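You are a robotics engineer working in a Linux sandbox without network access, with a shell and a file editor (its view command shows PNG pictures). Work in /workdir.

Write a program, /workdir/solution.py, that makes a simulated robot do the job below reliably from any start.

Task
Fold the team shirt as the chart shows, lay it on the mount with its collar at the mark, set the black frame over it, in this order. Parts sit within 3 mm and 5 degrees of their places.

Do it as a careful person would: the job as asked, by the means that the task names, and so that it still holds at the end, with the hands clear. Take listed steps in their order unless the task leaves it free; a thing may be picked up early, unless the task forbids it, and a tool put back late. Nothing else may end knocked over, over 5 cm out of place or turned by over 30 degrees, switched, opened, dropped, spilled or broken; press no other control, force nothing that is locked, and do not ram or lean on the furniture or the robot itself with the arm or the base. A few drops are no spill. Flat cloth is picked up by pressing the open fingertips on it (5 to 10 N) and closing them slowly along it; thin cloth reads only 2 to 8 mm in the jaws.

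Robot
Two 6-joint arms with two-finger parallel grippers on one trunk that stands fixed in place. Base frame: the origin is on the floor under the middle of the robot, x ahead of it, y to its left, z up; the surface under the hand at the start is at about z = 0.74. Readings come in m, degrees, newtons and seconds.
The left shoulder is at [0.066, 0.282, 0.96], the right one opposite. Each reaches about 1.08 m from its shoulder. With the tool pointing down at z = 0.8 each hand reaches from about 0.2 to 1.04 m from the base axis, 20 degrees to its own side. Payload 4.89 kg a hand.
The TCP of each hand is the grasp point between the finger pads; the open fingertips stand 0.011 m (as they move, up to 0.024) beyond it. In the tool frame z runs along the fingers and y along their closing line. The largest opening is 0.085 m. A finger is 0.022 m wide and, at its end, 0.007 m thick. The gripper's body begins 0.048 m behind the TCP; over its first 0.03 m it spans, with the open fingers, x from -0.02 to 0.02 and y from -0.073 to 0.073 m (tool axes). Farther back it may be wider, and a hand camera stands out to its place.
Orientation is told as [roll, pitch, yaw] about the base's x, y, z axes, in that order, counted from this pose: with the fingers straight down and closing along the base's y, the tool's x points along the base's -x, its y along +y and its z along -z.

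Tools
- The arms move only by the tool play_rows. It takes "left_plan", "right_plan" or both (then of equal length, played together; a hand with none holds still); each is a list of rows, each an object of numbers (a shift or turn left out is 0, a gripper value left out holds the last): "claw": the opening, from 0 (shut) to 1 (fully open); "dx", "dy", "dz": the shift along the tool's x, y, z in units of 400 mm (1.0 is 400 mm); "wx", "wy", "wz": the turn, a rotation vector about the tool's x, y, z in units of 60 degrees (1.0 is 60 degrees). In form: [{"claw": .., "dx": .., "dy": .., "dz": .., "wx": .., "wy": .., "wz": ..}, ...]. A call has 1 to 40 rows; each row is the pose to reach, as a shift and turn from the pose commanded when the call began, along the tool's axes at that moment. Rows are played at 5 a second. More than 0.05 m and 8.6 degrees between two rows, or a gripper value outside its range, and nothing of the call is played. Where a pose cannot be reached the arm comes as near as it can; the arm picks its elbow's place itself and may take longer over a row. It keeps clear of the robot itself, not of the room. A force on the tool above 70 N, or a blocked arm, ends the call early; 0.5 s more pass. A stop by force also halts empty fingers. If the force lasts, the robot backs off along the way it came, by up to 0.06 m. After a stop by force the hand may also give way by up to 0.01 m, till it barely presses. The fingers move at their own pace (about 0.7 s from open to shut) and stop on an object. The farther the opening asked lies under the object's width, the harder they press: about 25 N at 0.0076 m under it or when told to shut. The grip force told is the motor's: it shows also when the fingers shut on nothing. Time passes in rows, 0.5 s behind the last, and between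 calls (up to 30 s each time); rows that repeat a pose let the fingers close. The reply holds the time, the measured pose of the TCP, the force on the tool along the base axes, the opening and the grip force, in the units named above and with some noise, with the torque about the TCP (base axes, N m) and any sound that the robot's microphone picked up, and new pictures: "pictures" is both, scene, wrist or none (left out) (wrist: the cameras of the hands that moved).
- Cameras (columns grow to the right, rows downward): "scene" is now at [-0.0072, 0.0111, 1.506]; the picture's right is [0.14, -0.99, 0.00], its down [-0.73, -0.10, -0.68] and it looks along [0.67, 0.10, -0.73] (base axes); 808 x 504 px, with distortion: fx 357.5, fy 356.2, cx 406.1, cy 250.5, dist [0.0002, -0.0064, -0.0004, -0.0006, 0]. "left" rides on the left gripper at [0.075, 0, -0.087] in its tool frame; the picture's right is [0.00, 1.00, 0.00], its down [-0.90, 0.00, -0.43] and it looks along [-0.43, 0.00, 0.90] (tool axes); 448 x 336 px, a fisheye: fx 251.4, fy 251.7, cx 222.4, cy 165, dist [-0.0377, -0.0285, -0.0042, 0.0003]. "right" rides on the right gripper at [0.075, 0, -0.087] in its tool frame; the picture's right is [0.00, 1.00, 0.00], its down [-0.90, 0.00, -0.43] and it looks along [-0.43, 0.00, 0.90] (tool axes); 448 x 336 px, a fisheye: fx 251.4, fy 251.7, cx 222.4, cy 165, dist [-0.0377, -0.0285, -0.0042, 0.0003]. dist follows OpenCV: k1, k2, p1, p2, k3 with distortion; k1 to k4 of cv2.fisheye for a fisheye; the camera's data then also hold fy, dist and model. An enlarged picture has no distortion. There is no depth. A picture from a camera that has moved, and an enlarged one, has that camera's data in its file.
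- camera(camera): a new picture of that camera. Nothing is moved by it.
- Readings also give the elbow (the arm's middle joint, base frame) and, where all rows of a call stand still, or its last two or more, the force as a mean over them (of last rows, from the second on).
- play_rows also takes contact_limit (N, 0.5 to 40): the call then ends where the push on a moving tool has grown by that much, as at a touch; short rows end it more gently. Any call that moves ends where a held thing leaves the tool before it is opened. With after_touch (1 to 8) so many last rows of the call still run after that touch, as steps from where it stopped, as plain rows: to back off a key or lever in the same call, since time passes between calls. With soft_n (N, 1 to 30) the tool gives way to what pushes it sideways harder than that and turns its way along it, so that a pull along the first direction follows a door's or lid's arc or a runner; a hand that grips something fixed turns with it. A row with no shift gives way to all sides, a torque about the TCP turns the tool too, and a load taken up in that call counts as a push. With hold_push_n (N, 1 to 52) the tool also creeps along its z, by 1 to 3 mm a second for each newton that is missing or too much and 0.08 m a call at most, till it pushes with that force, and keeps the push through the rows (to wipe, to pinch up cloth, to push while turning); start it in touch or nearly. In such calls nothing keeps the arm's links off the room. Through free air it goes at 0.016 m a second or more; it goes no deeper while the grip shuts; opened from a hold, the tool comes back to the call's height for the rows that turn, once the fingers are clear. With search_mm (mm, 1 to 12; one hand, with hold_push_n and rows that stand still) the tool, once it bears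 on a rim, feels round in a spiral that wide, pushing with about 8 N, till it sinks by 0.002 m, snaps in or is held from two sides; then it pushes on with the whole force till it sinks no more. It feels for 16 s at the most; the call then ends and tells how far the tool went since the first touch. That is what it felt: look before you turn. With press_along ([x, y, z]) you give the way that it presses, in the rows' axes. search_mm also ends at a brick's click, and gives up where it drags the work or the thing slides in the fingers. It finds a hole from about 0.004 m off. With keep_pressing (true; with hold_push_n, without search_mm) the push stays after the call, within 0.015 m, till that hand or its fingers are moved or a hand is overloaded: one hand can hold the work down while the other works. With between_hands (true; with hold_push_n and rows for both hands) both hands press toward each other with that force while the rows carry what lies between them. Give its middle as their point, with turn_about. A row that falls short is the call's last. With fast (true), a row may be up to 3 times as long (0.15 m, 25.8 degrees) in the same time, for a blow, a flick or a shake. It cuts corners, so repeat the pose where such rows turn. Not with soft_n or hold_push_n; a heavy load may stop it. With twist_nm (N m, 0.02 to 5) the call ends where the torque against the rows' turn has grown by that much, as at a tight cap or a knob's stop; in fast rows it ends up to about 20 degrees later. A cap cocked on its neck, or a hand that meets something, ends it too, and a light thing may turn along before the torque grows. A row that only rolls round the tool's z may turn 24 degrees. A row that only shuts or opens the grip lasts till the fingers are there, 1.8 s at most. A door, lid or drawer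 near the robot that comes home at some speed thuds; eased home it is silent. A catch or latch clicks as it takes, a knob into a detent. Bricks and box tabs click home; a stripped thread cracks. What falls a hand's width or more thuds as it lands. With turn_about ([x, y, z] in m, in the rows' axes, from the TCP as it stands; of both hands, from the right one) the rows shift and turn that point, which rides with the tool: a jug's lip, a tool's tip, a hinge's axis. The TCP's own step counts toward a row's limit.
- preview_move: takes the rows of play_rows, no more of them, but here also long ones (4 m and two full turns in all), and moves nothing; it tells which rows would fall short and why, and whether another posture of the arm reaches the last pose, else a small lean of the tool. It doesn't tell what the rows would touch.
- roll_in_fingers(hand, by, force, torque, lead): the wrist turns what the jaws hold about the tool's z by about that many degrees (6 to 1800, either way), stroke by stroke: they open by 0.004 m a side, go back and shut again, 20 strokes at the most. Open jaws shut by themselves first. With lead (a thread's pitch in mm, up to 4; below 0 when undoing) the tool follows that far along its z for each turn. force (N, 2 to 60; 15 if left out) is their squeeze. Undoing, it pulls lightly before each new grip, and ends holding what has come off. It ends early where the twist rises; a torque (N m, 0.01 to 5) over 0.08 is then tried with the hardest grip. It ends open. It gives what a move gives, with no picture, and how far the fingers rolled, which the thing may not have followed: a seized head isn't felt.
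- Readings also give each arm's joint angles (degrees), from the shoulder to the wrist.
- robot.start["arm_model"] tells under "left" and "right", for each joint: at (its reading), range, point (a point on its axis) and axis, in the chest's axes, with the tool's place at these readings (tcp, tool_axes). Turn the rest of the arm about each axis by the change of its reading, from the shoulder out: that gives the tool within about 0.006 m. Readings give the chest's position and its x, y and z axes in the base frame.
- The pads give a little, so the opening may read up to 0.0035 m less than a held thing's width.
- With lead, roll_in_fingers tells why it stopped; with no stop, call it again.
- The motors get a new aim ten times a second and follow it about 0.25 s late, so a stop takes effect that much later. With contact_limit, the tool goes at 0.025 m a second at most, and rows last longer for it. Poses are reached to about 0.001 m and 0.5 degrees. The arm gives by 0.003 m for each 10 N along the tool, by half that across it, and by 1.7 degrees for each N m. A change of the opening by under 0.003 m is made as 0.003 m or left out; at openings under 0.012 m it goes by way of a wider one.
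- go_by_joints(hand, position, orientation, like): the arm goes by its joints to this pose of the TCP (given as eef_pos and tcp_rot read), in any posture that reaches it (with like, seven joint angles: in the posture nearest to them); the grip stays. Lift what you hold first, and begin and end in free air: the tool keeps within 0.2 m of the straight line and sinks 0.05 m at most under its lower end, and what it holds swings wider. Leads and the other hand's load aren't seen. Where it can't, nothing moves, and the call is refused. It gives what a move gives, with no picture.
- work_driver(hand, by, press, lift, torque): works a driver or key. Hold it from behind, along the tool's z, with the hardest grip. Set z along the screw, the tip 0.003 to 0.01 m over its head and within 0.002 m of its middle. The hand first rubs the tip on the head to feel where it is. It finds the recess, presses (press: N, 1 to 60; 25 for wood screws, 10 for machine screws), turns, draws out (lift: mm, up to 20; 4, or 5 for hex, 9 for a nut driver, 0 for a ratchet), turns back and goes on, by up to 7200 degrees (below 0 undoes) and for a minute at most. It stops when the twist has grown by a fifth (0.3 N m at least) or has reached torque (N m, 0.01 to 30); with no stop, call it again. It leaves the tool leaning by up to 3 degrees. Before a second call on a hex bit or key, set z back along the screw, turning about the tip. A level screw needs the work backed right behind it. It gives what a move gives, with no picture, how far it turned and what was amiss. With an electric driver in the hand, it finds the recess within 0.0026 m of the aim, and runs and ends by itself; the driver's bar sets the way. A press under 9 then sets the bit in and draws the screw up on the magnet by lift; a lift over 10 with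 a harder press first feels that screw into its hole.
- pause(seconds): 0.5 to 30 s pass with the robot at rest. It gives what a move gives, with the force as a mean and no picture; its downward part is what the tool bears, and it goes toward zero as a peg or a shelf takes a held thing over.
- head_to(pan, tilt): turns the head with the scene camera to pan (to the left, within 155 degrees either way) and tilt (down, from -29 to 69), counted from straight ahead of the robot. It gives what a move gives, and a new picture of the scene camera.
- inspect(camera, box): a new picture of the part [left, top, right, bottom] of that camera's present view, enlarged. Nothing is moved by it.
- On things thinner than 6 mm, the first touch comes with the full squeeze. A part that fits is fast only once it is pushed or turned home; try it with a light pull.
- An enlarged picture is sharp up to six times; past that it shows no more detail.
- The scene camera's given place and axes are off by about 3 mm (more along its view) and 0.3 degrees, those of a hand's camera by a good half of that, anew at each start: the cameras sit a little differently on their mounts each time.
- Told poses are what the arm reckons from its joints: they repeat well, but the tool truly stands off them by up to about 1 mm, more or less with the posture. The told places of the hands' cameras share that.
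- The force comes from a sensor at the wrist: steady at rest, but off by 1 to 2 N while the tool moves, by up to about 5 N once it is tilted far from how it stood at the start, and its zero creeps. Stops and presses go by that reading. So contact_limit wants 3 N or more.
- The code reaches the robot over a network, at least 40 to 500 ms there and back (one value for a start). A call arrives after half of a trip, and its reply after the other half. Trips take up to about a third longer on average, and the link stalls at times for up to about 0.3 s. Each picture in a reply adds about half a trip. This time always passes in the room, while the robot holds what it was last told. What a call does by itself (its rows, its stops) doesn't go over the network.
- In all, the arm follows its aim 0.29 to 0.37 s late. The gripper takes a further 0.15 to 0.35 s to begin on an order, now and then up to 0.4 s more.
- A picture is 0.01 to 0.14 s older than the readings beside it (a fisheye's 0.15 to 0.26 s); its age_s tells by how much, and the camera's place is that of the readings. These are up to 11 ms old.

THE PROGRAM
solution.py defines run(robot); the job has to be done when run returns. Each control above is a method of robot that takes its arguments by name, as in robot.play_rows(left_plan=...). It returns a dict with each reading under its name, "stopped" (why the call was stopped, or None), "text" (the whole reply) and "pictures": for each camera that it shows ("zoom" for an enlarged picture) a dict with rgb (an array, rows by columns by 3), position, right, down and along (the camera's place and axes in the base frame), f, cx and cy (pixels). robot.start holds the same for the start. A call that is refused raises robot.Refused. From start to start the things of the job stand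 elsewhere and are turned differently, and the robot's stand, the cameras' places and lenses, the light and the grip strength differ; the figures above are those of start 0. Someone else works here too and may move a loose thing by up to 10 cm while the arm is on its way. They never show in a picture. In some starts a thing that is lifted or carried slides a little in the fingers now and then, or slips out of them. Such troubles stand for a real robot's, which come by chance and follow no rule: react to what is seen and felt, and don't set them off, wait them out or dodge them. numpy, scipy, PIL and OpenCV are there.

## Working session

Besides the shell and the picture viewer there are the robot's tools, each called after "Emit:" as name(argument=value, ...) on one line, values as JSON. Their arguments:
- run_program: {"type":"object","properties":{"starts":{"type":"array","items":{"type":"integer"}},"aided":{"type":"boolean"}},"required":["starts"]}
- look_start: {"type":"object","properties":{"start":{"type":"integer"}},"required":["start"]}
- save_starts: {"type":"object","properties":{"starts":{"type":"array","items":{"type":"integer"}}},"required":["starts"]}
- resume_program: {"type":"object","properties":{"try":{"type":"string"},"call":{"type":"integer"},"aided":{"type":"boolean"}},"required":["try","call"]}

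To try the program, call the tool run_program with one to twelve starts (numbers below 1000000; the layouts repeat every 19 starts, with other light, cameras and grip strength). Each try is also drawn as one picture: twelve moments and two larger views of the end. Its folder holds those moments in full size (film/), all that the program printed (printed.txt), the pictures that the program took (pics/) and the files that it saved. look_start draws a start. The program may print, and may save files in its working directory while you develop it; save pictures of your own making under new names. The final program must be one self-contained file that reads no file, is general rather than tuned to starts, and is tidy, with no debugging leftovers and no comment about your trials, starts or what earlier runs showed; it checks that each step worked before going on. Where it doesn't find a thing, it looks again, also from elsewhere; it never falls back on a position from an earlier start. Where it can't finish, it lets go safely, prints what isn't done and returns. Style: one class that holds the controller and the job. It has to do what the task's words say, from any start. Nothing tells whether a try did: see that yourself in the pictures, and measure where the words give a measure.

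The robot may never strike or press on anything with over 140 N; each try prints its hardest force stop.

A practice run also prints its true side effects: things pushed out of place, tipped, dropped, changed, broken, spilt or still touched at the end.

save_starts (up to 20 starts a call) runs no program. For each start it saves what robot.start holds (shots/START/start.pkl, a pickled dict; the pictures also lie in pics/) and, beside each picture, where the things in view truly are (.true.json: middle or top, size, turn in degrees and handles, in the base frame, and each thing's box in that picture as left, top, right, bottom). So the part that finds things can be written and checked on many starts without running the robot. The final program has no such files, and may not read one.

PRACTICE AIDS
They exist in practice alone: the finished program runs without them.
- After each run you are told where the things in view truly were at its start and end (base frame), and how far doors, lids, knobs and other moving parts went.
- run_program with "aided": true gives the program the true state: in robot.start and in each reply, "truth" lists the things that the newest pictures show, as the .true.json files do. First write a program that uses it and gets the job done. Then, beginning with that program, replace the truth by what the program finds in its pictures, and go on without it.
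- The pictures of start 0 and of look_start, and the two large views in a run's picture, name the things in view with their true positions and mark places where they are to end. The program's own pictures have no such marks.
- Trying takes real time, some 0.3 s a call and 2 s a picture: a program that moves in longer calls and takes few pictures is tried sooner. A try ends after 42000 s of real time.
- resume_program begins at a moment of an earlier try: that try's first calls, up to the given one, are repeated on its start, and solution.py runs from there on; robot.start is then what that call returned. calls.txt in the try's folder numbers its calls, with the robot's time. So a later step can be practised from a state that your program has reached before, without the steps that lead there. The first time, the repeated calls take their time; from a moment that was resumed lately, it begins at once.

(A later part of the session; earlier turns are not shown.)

```bash
cd /workdir && cat core.py
```

```text
"""Frames a team shirt: folds it by the chart, lays it on the mount, sets the box frame over it."""

import cv2
import numpy as np
from scipy.spatial import cKDTree
from scipy.spatial.transform import Rotation

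HANDS = ("left", "right")
SIDE = {"left": 1, "right": -1}
UP = np.array([0.0, 0.0, 1.0])
TOOL_DOWN = np.diag([-1.0, 1.0, -1.0])
JAW = 0.085  # largest opening
TIP = 0.024  # shut fingertips beyond the TCP
HALF_FINGER = 0.011
FULL_STRETCH = 0.808  # the most that is asked of upper arm and forearm together
FINGER_ROW = 196  # a hand camera's picture is free of the fingers above this row
PINCH_OPENING = 0.028
PINCH_INSET = 0.011  # from the cloth's edge to the middle of the jaws
BEND = 0.005  # cloth that a crease takes up
CLOSING = [0.018, 0]
HEM_SLANT = 40

# Half of the flat shirt's outline: u runs from the hem to the collar, v across.
HALF_SHIRT = [(0.0, 0.1665), (0.264, 0.1675), (0.251, 0.205), (0.341, 0.260), (0.409, 0.146),
              (0.440, 0.066), (0.451, 0.055), (0.442, 0.042), (0.436, 0.015)]
SHIRT = np.array(HALF_SHIRT + [(u, -v) for u, v in reversed(HALF_SHIRT)])
HALF_BODY = 0.1665
NECK = 0.436
FOLDED = (0.22, 0.18)  # length and width by the chart


# ---------------------------------------------------------------- plane geometry
# A place is (x, y, heading in degrees) in the base frame.

def way(degrees):
    return np.array([np.cos(np.radians(degrees)), np.sin(np.radians(degrees)), 0.0])


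def heading(vector):
    return np.degrees(np.arctan2(vector[1], vector[0]))


def wrap(degrees, period=360.0):
    return (degrees + period / 2) % period - period / 2


def to_base(place, points):
    axes = np.array([way(place[2])[:2], way(place[2] + 90)[:2]])
    return np.asarray(place[:2]) + np.asarray(points, float) @ axes


def to_local(place, points):
    axes = np.array([way(place[2])[:2], way(place[2] + 90)[:2]])
    return (np.asarray(points, float)[..., :2] - np.asarray(place[:2])) @ axes.T


def along_outline(corners, step=0.002):
    """Evenly spaced points on a closed polygon, and the normal at each."""
    points, normals = [], []
    for a, b in zip(corners, np.roll(corners, -1, 0)):
        length = np.linalg.norm(b - a)
        count = max(1, int(length / step))
        points.append(a + (b - a) * np.arange(count)[:, None] / count)
        normals.append(np.tile([-(b - a)[1] / length, (b - a)[0] / length], (count, 1)))
    return np.vstack(points), np.vstack(normals)


def fit_outline(corners, points, place, keep=None):
    """Moves a polygon onto seen edge points. Gives its place and the share of it that was matched."""
    model, normals = along_outline(corners)
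    if keep is not None:
        model, normals = model[keep(model)], normals[keep(model)]
    place = np.array(place, float)
    tree = cKDTree(points)
    for scale in np.geomspace(0.04, 0.003, 25):
        distance, nearest = tree.query(to_base(place, model))
        miss = np.sum((to_local(place, points[nearest]) - model) * normals, 1)
        weight = 1 / (1 + (distance / scale) ** 2)
        rows = np.c_[normals, normals[:, 1] * model[:, 0] - normals[:, 0] * model[:, 1]]
        step = np.linalg.lstsq(rows * weight[:, None], miss * weight, rcond=None)[0]
        place = np.r_[to_base(place, step[:2]), place[2] + np.degrees(step[2])]
    return place, np.mean(distance < 0.006)


def fit_box(outline, near_heading):
    """The place, length and width of the narrowest box round an outline."""
    def spread(turn):
        across = to_local((0, 0, turn), outline)[:, 1]
        return np.percentile(across, 85) - np.percentile(across, 15)

    turn = min(near_heading + np.arange(-20, 20.1, 0.25), key=spread)
    local = to_local((0, 0, turn), outline)
    low, high = local.min(0), local.max(0)
    sides = np.percentile(local[:, 1], (15, 85))
    return np.r_[to_base((0, 0, turn), ((low[0] + high[0]) / 2, sides.mean())), turn], high - low


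def fit_line(x, y, tolerance):
    """Slope and offset of the line that most of the points lie on, and their share."""
    best = np.ones(len(x), bool)
    most = 0
    picks = np.linspace(0, len(x) - 1, 14).astype(int)
    for i in picks:
        for j in picks[picks > i]:
            if abs(x[j] - x[i]) > 1e-3:
                near = np.abs(y[i] + (y[j] - y[i]) / (x[j] - x[i]) * (x - x[i]) - y) < tolerance
                if near.sum() > most:
                    best, most = near, near.sum()
    slope, offset = np.polyfit(x[best], y[best], 1)
    return slope, offset, best.mean()


# ---------------------------------------------------------------- pictures

def project(picture, points):
    """Pixel coordinates of points in the base frame."""
    rays = np.asarray(points, float) - picture["position"]
    depth = np.maximum(rays @ picture["along"], 1e-3)
    x, y = rays @ picture["right"] / depth, rays @ picture["down"] / depth
    r2 = x * x + y * y
    if picture.get("model") == "fisheye":
        k, radius = picture["dist"], np.sqrt(r2) + 1e-9
        angle = np.arctan(radius)
        gain = angle * np.polyval([k[3], k[2], k[1], k[0], 1.0], angle ** 2) / radius
        x, y = x * gain, y * gain
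    elif "dist" in picture:
        k1, k2, p1, p2, k3 = picture["dist"]
        gain = np.polyval([k3, k2, k1, 1.0], np.minimum(r2, 3.0))
        x, y = (x * gain + 2 * p1 * x * y + p2 * (r2 + 2 * x * x),
                y * gain + 2 * p2 * x * y + p1 * (r2 + 2 * y * y))
    return np.stack([picture["cx"] + picture["f"] * x, picture["cy"] + picture.get("fy", picture["f"]) * y], -1)


def top_view(picture, place, u_range, v_range, z, step=0.001):
    """The picture redrawn on a level plane (rows along u, columns along v), and each cell's (u, v)."""
    cells = np.stack(np.meshgrid(np.arange(*u_range, step), np.arange(*v_range, step), indexing="ij"), -1)
    pixels = project(picture, np.dstack([to_base(place, cells), np.full(cells.shape[:2], z)])).astype(np.float32)
    return cv2.remap(picture["rgb"], pixels[..., 0], pixels[..., 1], cv2.INTER_LINEAR), cells


def is_red(rgb):
    r, g, b = np.moveaxis(cv2.GaussianBlur(rgb, (3, 3), 0).astype(np.float32), -1, 0)
    return (r > 45) & (r - g > 0.36 * r) & (g - b < 0.24 * (r - b))


def largest_blob(mask):
    """The largest patch of a mask with its holes filled, and the cells on its edge."""
    mask = cv2.morphologyEx(mask.astype(np.uint8), cv2.MORPH_OPEN, np.ones((3, 3), np.uint8))
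    contours = cv2.findContours(mask, cv2.RETR_EXTERNAL, cv2.CHAIN_APPROX_NONE)[0]
    filled = np.zeros_like(mask)
    if not contours:
        return filled > 0, np.zeros((0, 2), int)
    edge = max(contours, key=cv2.contourArea)
    cv2.drawContours(filled, [edge], -1, 1, cv2.FILLED)
    return filled > 0, edge[:, 0, ::-1]


def cloth_outline(picture, z, step=0.0015):
    """Edge points and area of the red cloth on the bench, in the base frame."""
    view, cells = top_view(picture, (0, 0, 0), (0.3, 1.25), (-0.85, 0.75), z, step)
    blob, edge = largest_blob(is_red(view))
    return cells[edge[:, 0], edge[:, 1]], blob.sum() * step ** 2


def fit_shirt(outline, headings, keep=None):
    fits = [fit_outline(SHIRT, outline, np.r_[outline.mean(0) - 0.235 * way(h)[:2], h], keep) for h in headings]
    return max(fits, key=lambda fit: fit[1])


def find_bench_edge(picture, near, z):
    """The bench's front edge before the point near, as a place that heads away from the robot."""
    view, cells = top_view(picture, (near[0], near[1], 0), (-0.45, 0.1), (-0.3, 0.3), z, 0.002)
    view = cv2.GaussianBlur(view, (3, 3), 0).astype(np.float32)
    warmth = (view[..., 0] - view[..., 2]) / (view.max(-1) + 1)
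    lit = view.max(-1) > 50
    grey = np.median(warmth[-130:][(lit & ~is_red(view.astype(np.uint8)))[-130:]])
    top = lit & (np.abs(warmth - grey) < 0.12)
    wood = lit & (warmth > grey + 0.15) & (view[..., 1] - view[..., 2] > 0.3 * (view[..., 0] - view[..., 2]))
    runs = np.cumsum(top, 0)[::-1]
    woods = np.cumsum(wood, 0)[::-1]
    score = (runs[:-12] - runs[6:-6]) + (woods[6:-6] - woods[12:])
    rows = len(top) - 7 - np.argmax(score >= np.maximum(score.max(0) - 1, 9), 0)
    seen = score.max(0) >= 9
    if seen.sum() < 40:
        return None
    points = cells[rows[seen], np.nonzero(seen)[0]]
    slope, offset, share = fit_line(points[:, 1], points[:, 0], 0.004)
    return np.array([near[0] + offset, near[1], -np.degrees(np.arctan(slope))]) if share > 0.4 else None


def seen_outline(picture, near, z, radius=0.06):
    """Points on the cloth's edge round a spot, as a hand camera shows them past its fingers."""
    place = (near[0], near[1], 0)
    view, cells = top_view(picture, place, (-radius, radius), (-radius, radius), z)
    points = to_base(place, cells)
    pixels = project(picture, np.dstack([points, np.full(cells.shape[:2], z)]))
    clear = np.all((pixels > 4) & (pixels < (picture["rgb"].shape[1] - 4, FINGER_ROW)), -1)
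    clear = cv2.erode(np.pad(clear[1:-1, 1:-1], 1).astype(np.uint8), np.ones((5, 5), np.uint8)) > 0
    edge = largest_blob(is_red(view))[1]
    edge = edge[clear[edge[:, 0], edge[:, 1]]]
    return points[edge[:, 0], edge[:, 1]]


def edge_spot(outline, near, outward, corner):
    """The point of an edge to pinch, close to near; outward heads off the cloth.

    corner is None for the edge straight ahead, 0 for its outermost peak, or the signed distance
    to keep from the corner that lies to the left (+) or right (-) of that heading.
    """
    place = (near[0], near[1], outward)
    local = to_local(place, outline)
    local = local[np.hypot(*local.T) < 0.04]
    if len(local) < 12:
        return None
    ahead, across = local.T
    if corner is None:
        shift = 0.0
    elif corner == 0:
        shift = across[ahead > ahead.max() - 0.004].mean()
    else:
        sign = np.sign(corner)
        shift = sign * (sign * across[ahead > ahead.max() - 0.025]).max() - corner
    band = np.abs(across - shift) < 0.005
    return to_base(place, (np.percentile(ahead[band], 80), shift)) if band.any() else None


# ---------------------------------------------------------------- arm geometry
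# A pose is (x, y, z, roll, pitch, yaw) of the TCP.

def axes_of(pose):
    return Rotation.from_euler("xyz", pose[3:], degrees=True).as_matrix() @ TOOL_DOWN


def pose_at(point, angles):
    """The pose that puts the lowest edge of the shut fingertips at a point."""
    axes = axes_of(np.r_[point, angles])
    return np.r_[point - axes @ (-HALF_FINGER * np.clip(4 * axes[2, 0], -1, 1), 0, TIP), angles]


def tip_rise(opening):
    """How far the fingertips draw back as the jaws open."""
    return 0.013 * (opening / JAW) ** 2.4


def shifted(pose, shift):
    return pose + np.r_[shift, 0, 0, 0]


def arm_base(hand):
    return np.array([0.06, 0.42 * SIDE[hand], 0.96])


def unwound(hand, pose):
    """The pose with its yaw counted so that the wrist gets there within its range."""
    straight = heading(pose[:3] - arm_base(hand))
    return np.r_[pose[:5], straight + wrap(pose[5] - straight)]


def stretch(hand, pose):
    """Distance from the shoulder to the end of the forearm at a pose."""
    along = axes_of(pose)[:, 2]
    wrist = pose[:3] - 0.242 * along - arm_base(hand)
    swing = heading(wrist) + SIDE[hand] * np.degrees(np.arcsin(min(1, 0.134 / np.hypot(*wrist[:2]))))
    link = np.cross(along, way(swing + 90))
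    end = wrist - 0.1 * link / np.linalg.norm(link)
    return np.hypot(end @ way(swing), end[2])


def least_lean(hand, points, yaws, rolls=(0,), pitches=range(-28, 53, 4)):
    """Roll and pitch nearest to upright with which a hand reaches all the points, or None."""
    for lean in sorted(((r, p) for r in rolls for p in pitches), key=lambda lean: np.hypot(*lean)):
        if all(stretch(hand, pose_at(point, (*lean, yaw))) < FULL_STRETCH
               for point, yaw in zip(points, np.broadcast_to(yaws, len(points)))):
            return lean
    return None


def within_reach(hand, pose):
    """The pose, drawn back toward the shoulder as far as the arm needs."""
    while stretch(hand, pose) > FULL_STRETCH:
        pose = shifted(pose, -0.005 * way(heading(pose[:3] - arm_base(hand))))
    return pose


def arch(start, end, height, count=8):
    """Points along a flat arch from start to end, without the start."""
    angles = np.linspace(0, np.pi, count + 1)[1:, None]
    return start + (end - start) * (1 - np.cos(angles)) / 2 + UP * height * np.sin(angles)


class ShirtFramer:
    """The controller of both arms, and the job."""

    def __init__(self, robot):
        self.robot = robot
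        self.now = dict(robot.start)
        self.table = 0.74
        self.scene = None
        self.bench = None

    # ------------------------------------------------------------ moving

    def call(self, control, **arguments):
        reply = getattr(self.robot, control)(**arguments)
        self.now.update(reply)
        return reply

    def pose(self, hand):
        return unwound(hand, np.r_[self.now[hand + "_eef_pos"], self.now[hand + "_tcp_rot"]])

    def width(self, hand):
        return self.now[hand + "_gripper_width"]

    def row(self, hand, pose, opening):
        here = self.pose(hand)
        back = axes_of(here).T
        turn = Rotation.from_matrix(back @ axes_of(pose)).as_rotvec(degrees=True)
        row = dict(zip(("dx", "dy", "dz", "wx", "wy", "wz"), np.r_[back @ (pose - here)[:3] / 0.4, turn / 60].tolist()))
        return row if opening is None else dict(row, claw=float(opening / JAW))

    def move(self, paths, opening=None, step=0.045, pictures="none", **options):
        """Takes hands through their lists of poses, in step. Tells whether they got to the end."""
        corners = np.array([[self.pose(hand)] + [unwound(hand, pose) for pose in path] for hand, path in paths.items()])
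        poses = []
        for start, end in zip(corners.swapaxes(0, 1)[:-1], corners.swapaxes(0, 1)[1:]):
            count = np.ceil(max(np.linalg.norm((end - start)[:, :3], axis=1).max() / step,
                                np.linalg.norm((end - start)[:, 3:], axis=1).max() / 7.0, 1))
            poses += [start + (end - start) * (i + 1) / count for i in range(int(count))]
        for first in range(0, len(poses), 40):
            part = poses[first:first + 40]
            plans = {hand + "_plan": [self.row(hand, pose[i], opening) for pose in part] for i, hand in enumerate(paths)}
            reply = self.call("play_rows", **plans, **options, pictures=pictures if first + 40 >= len(poses) else "none")
            if reply["stopped"] or any(np.linalg.norm((self.pose(hand) - part[-1][i])[:3]) > 0.008
                                       for i, hand in enumerate(paths)):
                return False
        return True

    def travel(self, goals, opening=None, **options):
        """Goes up clear of the things on the bench, across, and down to the goals."""
        paths = {}
        for hand, goal in goals.items():
            here = self.pose(hand)
            clear = self.table + (0.15 if np.linalg.norm((goal - here)[:2]) > 0.03 else 0.0)
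            paths[hand] = [within_reach(hand, shifted(pose, UP * max(0, clear - pose[2]))) for pose in (here, goal)] + [goal]
        if not self.move(paths, opening, **options):
            raise RuntimeError("an arm did not get to its place")

    def grip(self, hands, openings, **options):
        plans = {hand + "_plan": [{"claw": float(opening / JAW)} for opening in openings] for hand in hands}
        return self.call("play_rows", **plans, **options)

    def park(self, hands=HANDS):
        self.travel({hand: np.array([0.45, 0.42 * SIDE[hand], self.table + 0.31, 0, 0, 0]) for hand in hands})

    def point(self, place, u, v, height=0.0):
        return np.r_[to_base(place, (u, v)), self.table + height]

    def upright(self, hand, points, outwards, camera):
        """Tool angles at each point for closing along the outward headings, as upright as the reach allows.

        The hand camera goes to the side that heading names, unless the lean needs it on the other.
        """
        first = camera + 180 + wrap(outwards[0] + 90 - camera, 180)
        for yaws in (first + outwards - outwards[0], first + 180 + outwards - outwards[0]):
            lean = least_lean(hand, points, yaws)
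            if lean:
                return [(*lean, yaw) for yaw in yaws]
        raise RuntimeError("the cloth lies out of reach")

    # ------------------------------------------------------------ looking

    def zoom(self, points):
        pixels = project(self.scene, points)
        low = np.maximum(pixels.min(0), 0)
        high = np.minimum(pixels.max(0), np.array(self.scene["rgb"].shape[1::-1]) - 1)
        return self.call("inspect", camera="scene", box=[int(x) for x in np.r_[low, high]])["pictures"]["zoom"]

    def look_at_cloth(self, height=0.003):
        """The outline of the shirt, seen from the head with both arms out of the way."""
        self.park()
        for pan in (0, 20, -20):
            self.scene = self.call("head_to", pan=pan, tilt=45)["pictures"]["scene"]
            outline, area = cloth_outline(self.scene, self.table + height)
            if area > 0.02:
                low, high = outline.min(0) - 0.05, outline.max(0) + 0.05
                picture = self.zoom([(x, y, self.table) for x in (low[0], high[0]) for y in (low[1], high[1])])
                return cloth_outline(picture, self.table + height)[0]
        raise RuntimeError("the shirt is not to be seen")

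    # ------------------------------------------------------------ handling cloth

    def pinch(self, grips, height=0.002):
        """Pinches cloth edges. grips: hand -> (spot, outward, corner, angles). Gives the spots as taken."""
        for hand, (spot, _, _, angles) in grips.items():
            self.travel({hand: within_reach(hand, pose_at(np.r_[spot, self.table + 0.055], angles))}, PINCH_OPENING)
        pictures = self.grip(grips, [PINCH_OPENING], pictures="wrist")["pictures"]
        spots, paths = {}, {}
        for hand, (spot, outward, corner, angles) in grips.items():
            spots[hand] = edge_spot(seen_outline(pictures[hand], spot, self.table + height), spot, outward, corner)
            if spots[hand] is None or np.linalg.norm(spots[hand] - spot) > 0.025:
                return None
            middle = np.r_[spots[hand], self.table + height] - PINCH_INSET * way(outward)
            paths[hand] = [pose_at(middle + UP * lift, angles) for lift in (0.03, 0.006)]
        self.move(paths)
        down = {hand: axes_of(self.pose(hand)).T @ -UP for hand in grips}
        mean = np.mean(list(down.values()), 0)
        alike = all(np.linalg.norm(direction - mean) < 0.08 for direction in down.values())
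        for hands in [list(grips)] if alike else [[hand] for hand in grips]:
            self.grip(hands, [PINCH_OPENING] * 5 + CLOSING, hold_push_n=7,
                      press_along=np.mean([down[hand] for hand in hands], 0).tolist())
        if self.holds(grips):
            return spots
        self.let_go({hand: 0.0 * UP for hand in grips})
        return None

    def holds(self, hands):
        return all(self.width(hand) > 0.0008 for hand in hands)

    def let_go(self, sweeps):
        """Opens the fingers, and strokes the pinched ends flat on the way out."""
        self.grip(sweeps, [PINCH_OPENING])
        self.move({hand: [within_reach(hand, shifted(self.pose(hand), sweep + lift * UP)) for lift in (0, 0.04)]
                   for hand, sweep in sweeps.items()}, step=0.02)

    # ------------------------------------------------------------ the job

    def turn_face_down(self):
        """Lifts the shirt by its hem and draws it back over the bench's edge, collar last."""
        shirt, _ = fit_shirt(self.look_at_cloth(), range(0, 360, 45))
        self.bench = find_bench_edge(self.scene, to_base(shirt, (0.22, 0)), self.table)
        middle = to_local(self.bench, to_base(shirt, (0.22, 0)))[1]
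        middle = np.clip(-to_base(self.bench, (0.42, 0))[1], middle - 0.03, middle + 0.0)
        self.bench[:2] = to_base(self.bench, (0, middle))
        spots = self.pinch({hand: (to_base(shirt, (0, side * (HALF_BODY - 0.013))), shirt[2] + 180, -side * 0.013,
                                   (0, 0, shirt[2] - side * 90)) for hand, side in SIDE.items()})
        if spots is None:
            raise RuntimeError("no hold on the hem")
        half = np.linalg.norm(spots["left"] - spots["right"]) / 2 + 0.002
        course = [(-0.10, 0.42), (-0.08, 0.16), (0.08, 0.06), (0.25, 0.045), (0.41, 0.025), (0.425, 0.009)]
        paths = {}
        for hand, side in SIDE.items():
            paths[hand] = [shifted(self.pose(hand), 0.04 * UP)]
            yaw = self.bench[2] - side * 90
            for u, height in course:
                point = self.point(self.bench, u, side * half, height)
                rolls = side * np.arange(8 if u > 0.4 else 0, 49, 4)
                paths[hand].append(pose_at(point, (*least_lean(hand, [point], yaw, rolls, range(-16, 17, 8)), yaw)))
        if not self.move(paths):
            raise RuntimeError("lost the shirt")
        self.let_go(dict.fromkeys(HANDS, 0.02 * way(self.bench[2])))

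    def find_back(self):
        """The outline and the place of the shirt as it lies face down."""
        outline = self.look_at_cloth()
        return outline, fit_shirt(outline, [self.bench[2] + 180], lambda p: (p[:, 0] < 0.22) | (np.abs(p[:, 1]) < 0.14))[0]

    def spread_sleeves(self, shirt, opening, stroke):
        """Strokes both sleeves, just clear of the cloth that lies flat."""
        paths = {}
        for hand, side in SIDE.items():
            points = [self.point(shirt, u, -side * v, height) for u, v, height in stroke]
            yaw = shirt[2] + 180 - side * 90
            lean = least_lean(hand, points, yaw, pitches=range(-16, 17, 4))
            paths[hand] = [shifted(pose_at(point, (*lean, yaw)), -UP * tip_rise(opening)) for point in points]
        self.travel({hand: path[0] for hand, path in paths.items()}, opening)
        self.move({hand: path[1:] for hand, path in paths.items()}, step=0.025)

    def fold_over(self, spots, crease, cameras, height, rise, landings):
        """Folds the cloth over a crease, a place that heads toward the part to lift.

        spots: hand -> (spot, outward, corner). cameras: hand -> heading that its camera should take.
        """
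        def course(hand, spot, outward):
            u, v = to_local(crease, spot)
            inset = PINCH_INSET * way(outward - crease[2])
            start = self.point(crease, u - inset[0], v - inset[1], height)
            end = self.point(crease, inset[0] - u + BEND * height / 0.002, v - inset[1], landings[hand])
            points = np.vstack([start, arch(start, end, rise * u)])
            return points, outward - 2 * wrap(outward - crease[2]) * np.linspace(0, 1, len(points))

        angles = {hand: self.upright(hand, *course(hand, spot, outward), cameras[hand])
                  for hand, (spot, outward, _) in spots.items()}
        taken = self.pinch({hand: (*spots[hand], angles[hand][0]) for hand in spots}, height)
        if taken is None:
            raise RuntimeError("no hold on the cloth")
        self.move({hand: [pose_at(*at) for at in zip(course(hand, taken[hand], spots[hand][1])[0], angles[hand])][1:]
                   for hand in spots})
        self.let_go({hand: -0.02 * way(crease[2]) for hand in spots})

    def fold_side(self, side, outline, crease):
        """Folds one side and its sleeve in: one hand takes the hem, the other one the shoulder."""
        local = to_local(crease, outline)
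        out, along = local[:, 0], -side * local[:, 1]
        hem = outline[np.argmax(out + along)]
        shoulder = outline[np.argmax(out - 0.15 * along)]
        far, near = HANDS if crease[1] + 0.2 * way(self.bench[2])[1] > -0.02 * side else HANDS[::-1]
        spots = {near: (shoulder, crease[2] + side * 8, 0),
                 far: (edge_spot(outline, hem, crease[2], -side * 0.013), crease[2], -side * 0.013)}
        self.fold_over(spots, crease, dict.fromkeys(HANDS, self.bench[2] + 180), 0.002, 0.6,
                       {far: 0.014, near: 0.015 if side > 0 else 0.026})

    def fold_sides(self):
        outline, shirt = self.find_back()
        for side in (1, -1):
            crease = np.r_[to_base(shirt, (0.22, -side * FOLDED[1] / 2)), shirt[2] - side * 90]
            self.fold_side(side, outline, crease)
            outline = self.look_at_cloth()
        return outline

    def fold_hem(self, outline):
        strip, size = fit_box(outline, self.bench[2])
        local = to_local(strip, outline)
        hem = np.median(local[(local[:, 0] > 0.1) & (np.abs(local[:, 1]) < 0.06), 0])
        neck = np.median(local[(local[:, 0] < -0.1) & (np.abs(local[:, 1]) < 0.025), 0])
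        crease = np.r_[to_base(strip, ((hem + neck) / 2 - 0.005, 0)), strip[2]]
        spots = {}
        for hand, side in SIDE.items():
            corner = outline[np.argmax(local[:, 0] + side * local[:, 1])]
            outward = crease[2] + side * HEM_SLANT
            margin = 0.0 if HEM_SLANT else side * 0.015
            spots[hand] = (edge_spot(outline, corner, outward, margin), outward, margin)
        self.fold_over(spots, crease, {hand: crease[2] + side * 90 for hand, side in SIDE.items()}, 0.004, 0.5,
                       dict.fromkeys(HANDS, 0.024))
        return self.look_at_cloth()
```

```bash
cd /workdir && cat dev/hooks.py dev/x1.py dev/st.sh dev/ov.py dev/mont.py dev/fake.py; dev/st.sh 11 400
```

```text
import os, time, traceback, pickle
START = int(os.getcwd().split('start')[-1].split('_')[0]); VAR = START // 19
def print(*a):
    with open('log.txt', 'a') as f: f.write(' '.join(str(x) for x in a) + '\n')
np.set_printoptions(precision=4, suppress=True, linewidth=200)
T0 = time.time()
_call = ShirtFramer.call
def call(self, control, **kw):
    import sys
    names = []; f = sys._getframe(1)
    while f and len(names) < 4:
        if f.f_code.co_name not in ('call', 'move', '<dictcomp>'): names.append(f.f_code.co_name)
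        f = f.f_back
    r = _call(self, control, **kw); self.calls = getattr(self, 'calls', 0) + 1
    line = f"#{self.calls} {control} {'<'.join(names[:3])} t={r.get('t')} wall={time.time()-T0:.0f}"
    if r.get('stopped'): line += ' STOP ' + str(r['stopped'])[:150]
    odd = [k + ':' + str(r[k])[:80] for k in r if k not in self.robot.start and k not in ('truth',) and 'mean force' not in k and 'allow a turn' not in k and control != 'inspect']
    if odd: line += ' ODD ' + str(odd)[:300]
    if control in ('play_rows', 'pause', 'go_by_joints'):
        for h in HANDS:
            if h + '_plan' in kw or control != 'play_rows':
                line += f" | {h[0]} {r[h+'_eef_pos']} r{r[h+'_tcp_rot']} F{r[h+'_contact_force']} w{r[h+'_gripper_width']} g{r[h+'_grasp_force']}"
    print(line.replace(', ', ','))
    if control == 'inspect':
        for t in r.get('truth', []):
            if 'team' in t['name']: print('   TRUTH', str({k: v for k, v in t.items() if k not in ('box', 'name', 'corners')}).replace(' ', ''))
    return r
ShirtFramer.call = call
_run = globals().get('run')
def run(robot):
    try: dev(robot)
    except Exception: print(traceback.format_exc().strip())
def dev(robot):
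    global HEM_SLANT, CLOSING
    HEM_SLANT = 0 if START % 19 in (3, 6, 13) else 40
    CLOSING = [[0.004, 0], [0]][START % 2]
    j = ShirtFramer(robot)
    j.turn_face_down()
    if VAR: o, shirt = j.find_back()
    for v, z in ((1, .011), (2, .007)):
        if VAR == v: j.spread_sleeves(shirt, .04, ((.33, .245, .04), (.33, .245, z), (.345, .115, z), (.345, .105, .05)))
    if VAR == 3: j.spread_sleeves(shirt, .04, ((.335, .11, .04), (.335, .11, .009), (.32, .19, .010), (.305, .245, .026), (.305, .245, .11)))
    j.fold_hem(j.fold_sides())
#!/bin/sh
# last lines of each log of a run
for d in /workdir/runs/$(printf %03d $1)_*; do echo "== $(basename $d): $(grep -c STOP $d/log.txt) stops, $(grep -c ODD $d/log.txt) odd; $(grep '^#' $d/log.txt | tail -1 | cut -c1-${2:-60}) :: $(grep -v '^#' $d/log.txt | grep -v TRUTH | tail -1 | cut -c1-150)"; done
# ov.py cols RUN:START:zoomindex[:refindex] -> top views with template fitted on the reference zoom
import sys,glob; sys.path.insert(0,'/workdir'); sys.path.insert(0,'/workdir/dev')
from core import *
import vis
def pic(r,s,i,kind='zoom'):
    p=vis.load(sorted(glob.glob(f'/workdir/runs/{int(r):03d}_*start{s}/pics/*_{kind}.png'))[int(i)])
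    if kind=='zoom': p.pop('dist',None); p.pop('model',None)
    return p
if __name__=='__main__':
    ims=[]; cols=int(sys.argv[1])
    for a in sys.argv[2:]:
        r,s,i,*ref=a.split(':')
        try:
            o,_=cloth_outline(pic(r,s,ref[0] if ref else 1),.743)
            pl,q=fit_shirt(o,[180],lambda p:(p[:,0]<.22)|(np.abs(p[:,1])<.14))
            v,_=top_view(pic(r,s,i),pl,(-.04,.48),(-.23,.23),.744,.0012); v=v[:,:,::-1].copy()
        except Exception as e: print(a,e); ims.append(np.zeros((434,384,3),np.uint8)); continue
        px=lambda P:np.round((np.array(P)[:,::-1]+(.23,.04))/.0012).astype(np.int32)
        cv2.polylines(v,[px(SHIRT)],True,(255,255,0),1)
        for y in (-.09,.09): cv2.polylines(v,[px([(0,y),(.45,y)])],False,(0,255,0),1)
        cv2.polylines(v,[px([(.222,-.12),(.222,.12)])],False,(0,255,0),1)
        cv2.putText(v,a,(3,13),0,.45,(0,255,255),1); ims.append(v)
    while len(ims)%cols: ims.append(ims[0]*0)
    cv2.imwrite('/tmp/m.png',np.vstack([np.hstack(ims[i:i+cols]) for i in range(0,len(ims),cols)]))
import sys,cv2,glob,os,numpy as np
# mont.py cols w RUN:START:kind:index[:l,t,r,b] ...   -> /tmp/m.png
out='/tmp/m.png'
if os.path.exists(out): os.remove(out)
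cols=int(sys.argv[1]); w=int(sys.argv[2]); ims=[]
for f in sys.argv[3:]:
    crop=None; lab=f
    if ':' in f:
        p=f.split(':'); d=glob.glob(f'/workdir/runs/{int(p[0]):03d}_*{"start"}{p[1]}')[0]
        fs=sorted(glob.glob(f'{d}/pics/*_{p[2]}.png')) or sorted(glob.glob(f'{d}/*{p[2]}*.png')) or sorted(glob.glob(f'{d}/*{p[2]}*.jpg'))
        try: f=fs[int(p[3])]
        except IndexError: print('missing',f); ims.append(np.zeros((10,w,3),np.uint8)); continue
        lab=p[1]+' '+os.path.basename(f)[:-4]
        if len(p)>4: crop=[int(x) for x in p[4].split(',')]
    im=cv2.imread(f)
    if crop: im=im[crop[1]:crop[3],crop[0]:crop[2]]
    im=cv2.resize(im,(w,int(im.shape[0]*w/im.shape[1])),interpolation=cv2.INTER_AREA if w<im.shape[1] else cv2.INTER_CUBIC)
    cv2.putText(im,lab[-40:],(3,13),0,0.45,(0,255,255),1); ims.append(im)
rows=[]
for i in range(0,len(ims),cols):
    r=ims[i:i+cols]; h=max(x.shape[0] for x in r)
    r=[np.pad(x,((0,h-x.shape[0]),(0,0),(0,0))) for x in r]+[np.zeros((h,w,3),np.uint8)]*(cols-len(r))
    rows.append(np.hstack(r))
cv2.imwrite(out,np.vstack(rows))
"""dry run: kinematic fake robot that shows the start picture; catches plain bugs"""
import sys,pickle,os,numpy as np
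sys.path.insert(0,'/workdir')
from scipy.spatial.transform import Rotation as Rot
class Fake:
    class Refused(Exception): pass
    def __init__(s,i):
        s.start=pickle.load(open(f'/workdir/shots/{i}/start.pkl','rb')); s.st=dict(s.start); s.st['t']=0
    def head_to(s,**k): return dict(s.st,pictures={'scene':s.start['pictures']['scene']})
    def inspect(s,**k): return dict(s.st,pictures={'zoom':s.start['pictures']['scene']})
    def pause(s,**k): return dict(s.st,pictures={})
    def play_rows(s,**k):
        D=np.diag([-1.,1,-1]); n=0
        for h in ('left','right'):
            if h+'_plan' not in k: continue
            rows=k[h+'_plan']; n=len(rows); assert 1<=n<=40
            R=Rot.from_euler('xyz',s.st[h+'_tcp_rot'],degrees=True).as_matrix()@D; p=np.array(s.st[h+'_eef_pos']); pd=np.zeros(3); pw=Rot.identity()
            for r in rows:
                assert all(type(v) is float for v in r.values()),r
                d=np.array([r.get(x,0) for x in('dx','dy','dz')])*.4; w=Rot.from_rotvec(np.array([r.get(x,0) for x in('wx','wy','wz')])*60,degrees=True)
                assert np.linalg.norm(d-pd)<=.05 and np.degrees((pw.inv()*w).magnitude())<=8.6,(d,pd,np.degrees((pw.inv()*w).magnitude())); pd,pw=d,w
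                if 'claw' in r: assert 0<=r['claw']<=1; s.st[h+'_gripper_width']=max(.002,r['claw']*.085)
            s.st[h+'_eef_pos']=np.round(p+R@d,4).tolist(); s.st[h+'_tcp_rot']=np.round(Rot.from_matrix(R@w.as_matrix()@D).as_euler('xyz',degrees=True),1).tolist()
        s.st['t']=round(s.st['t']+n*.2+.5,1)
        return dict(s.st,pictures=s.start['pictures'])
if __name__=='__main__':
    i=int(sys.argv[1]); d=f'/tmp/f_start{i}'; os.makedirs(d,exist_ok=True); os.chdir(d)
    if os.path.exists('log.txt'): os.remove('log.txt')
    import solution as S
    es=S.edge_spot
    S.seen_outline=lambda p,near,z,**k: None
    S.edge_spot=lambda o,near,*a: np.array(near) if o is None else es(o,near,*a)
    S.run(Fake(i%19)); print(open('log.txt').read())
== 011_start0: 0 stops, 0 odd; #47 inspect zoom<look_at_cloth<fold_hem t=None wall=974 :: 
== 011_start11: 0 stops, 0 odd; #17 play_rows grip<pinch<fold_over t=50.0 wall=377 | l [0.6856,0.0418,0.8174] r[0.1,0.2,1.7] F[-0.3,-0.3,0.3] w0.028 g0.1 | r [1.0255,-0.0568,0.8187] r[-0.1,39.9,173.2] F[0.1,0.5,-0.1] w0.0284 g0.1 :: RuntimeError: no hold on the cloth
== 011_start15: 0 stops, 1 odd; #16 play_rows travel<pinch<fold_over t=43.6 wall=412 ODD ['left hand out of reach,approached as far as the arm can:row 5 (row 5: the arm would meet the other arm; short by 0.004 m and 0.0 degrees'] | l [0.6042,0.3846,1.0067] r[0.0,-6.4,1.9] F[-1.0,-0.1,0.6] w0.0284 g0.0 :: RuntimeError: an arm did not get to its place
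== 011_start19: 0 stops, 0 odd; #52 inspect zoom<look_at_cloth<fold_hem t=None wall=1012 :: 
== 011_start22: 0 stops, 0 odd; #52 inspect zoom<look_at_cloth<fold_hem t=None wall=1129 :: 
== 011_start31: 0 stops, 1 odd; #21 play_rows travel<pinch<fold_over t=64.3 wall=374 ODD ['left hand out of reach,approached as far as the arm can:row 19 (row 19: the arm would meet the other arm; short by 0.021 m and 6.0 degre'] | l [0.7992,0.2326,0.9435] r[-0.3,23.6,-115.2] F[-0.4,0.8,-0.3] w0.0283 g0.0 :: RuntimeError: an arm did not get to its place
== 011_start44: 0 stops, 0 odd; #52 inspect zoom<look_at_cloth<fold_hem t=None wall=1109 :: 
== 011_start47: 0 stops, 0 odd; #52 inspect zoom<look_at_cloth<fold_hem t=None wall=1111 :: 
== 011_start51: 0 stops, 0 odd; #52 inspect zoom<look_at_cloth<fold_hem t=None wall=1040 :: 
== 011_start57: 0 stops, 1 odd; #21 play_rows travel<pinch<fold_over t=59.5 wall=561 ODD ['left hand out of reach,approached as far as the arm can:row 5 (row 5: the arm would meet the other arm; short by 0.039 m and 1.0 degrees'] | l [0.5705,0.3585,1.0115] r[0.2,-3.7,-0.8] F[-0.1,-0.6,-0.3] w0.0277 g0.1 :: RuntimeError: an arm did not get to its place
== 011_start73: 0 stops, 1 odd; #21 play_rows travel<pinch<fold_over t=58.1 wall=469 ODD ['left hand out of reach,approached as far as the arm can:row 5 (row 5: the arm would meet the other arm; short by 0.037 m and 1.0 degrees'] | l [0.5656,0.3522,1.0105] r[-0.1,-2.8,-0.8] F[0.1,-0.1,0.7] w0.0279 g0.2 :: RuntimeError: an arm did not get to its place
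== 011_start74: 0 stops, 1 odd; #21 play_rows travel<pinch<fold_over t=59.1 wall=479 ODD ['left hand out of reach,approached as far as the arm can:row 6 (row 6: the arm would meet the other arm; short by 0.03 m and 1.0 degrees)'] | l [0.5972,0.3188,1.0001] r[0.3,-5.1,-1.6] F[0.4,0.3,-0.3] w0.0284 g0.0 :: RuntimeError: an arm did not get to its place
```

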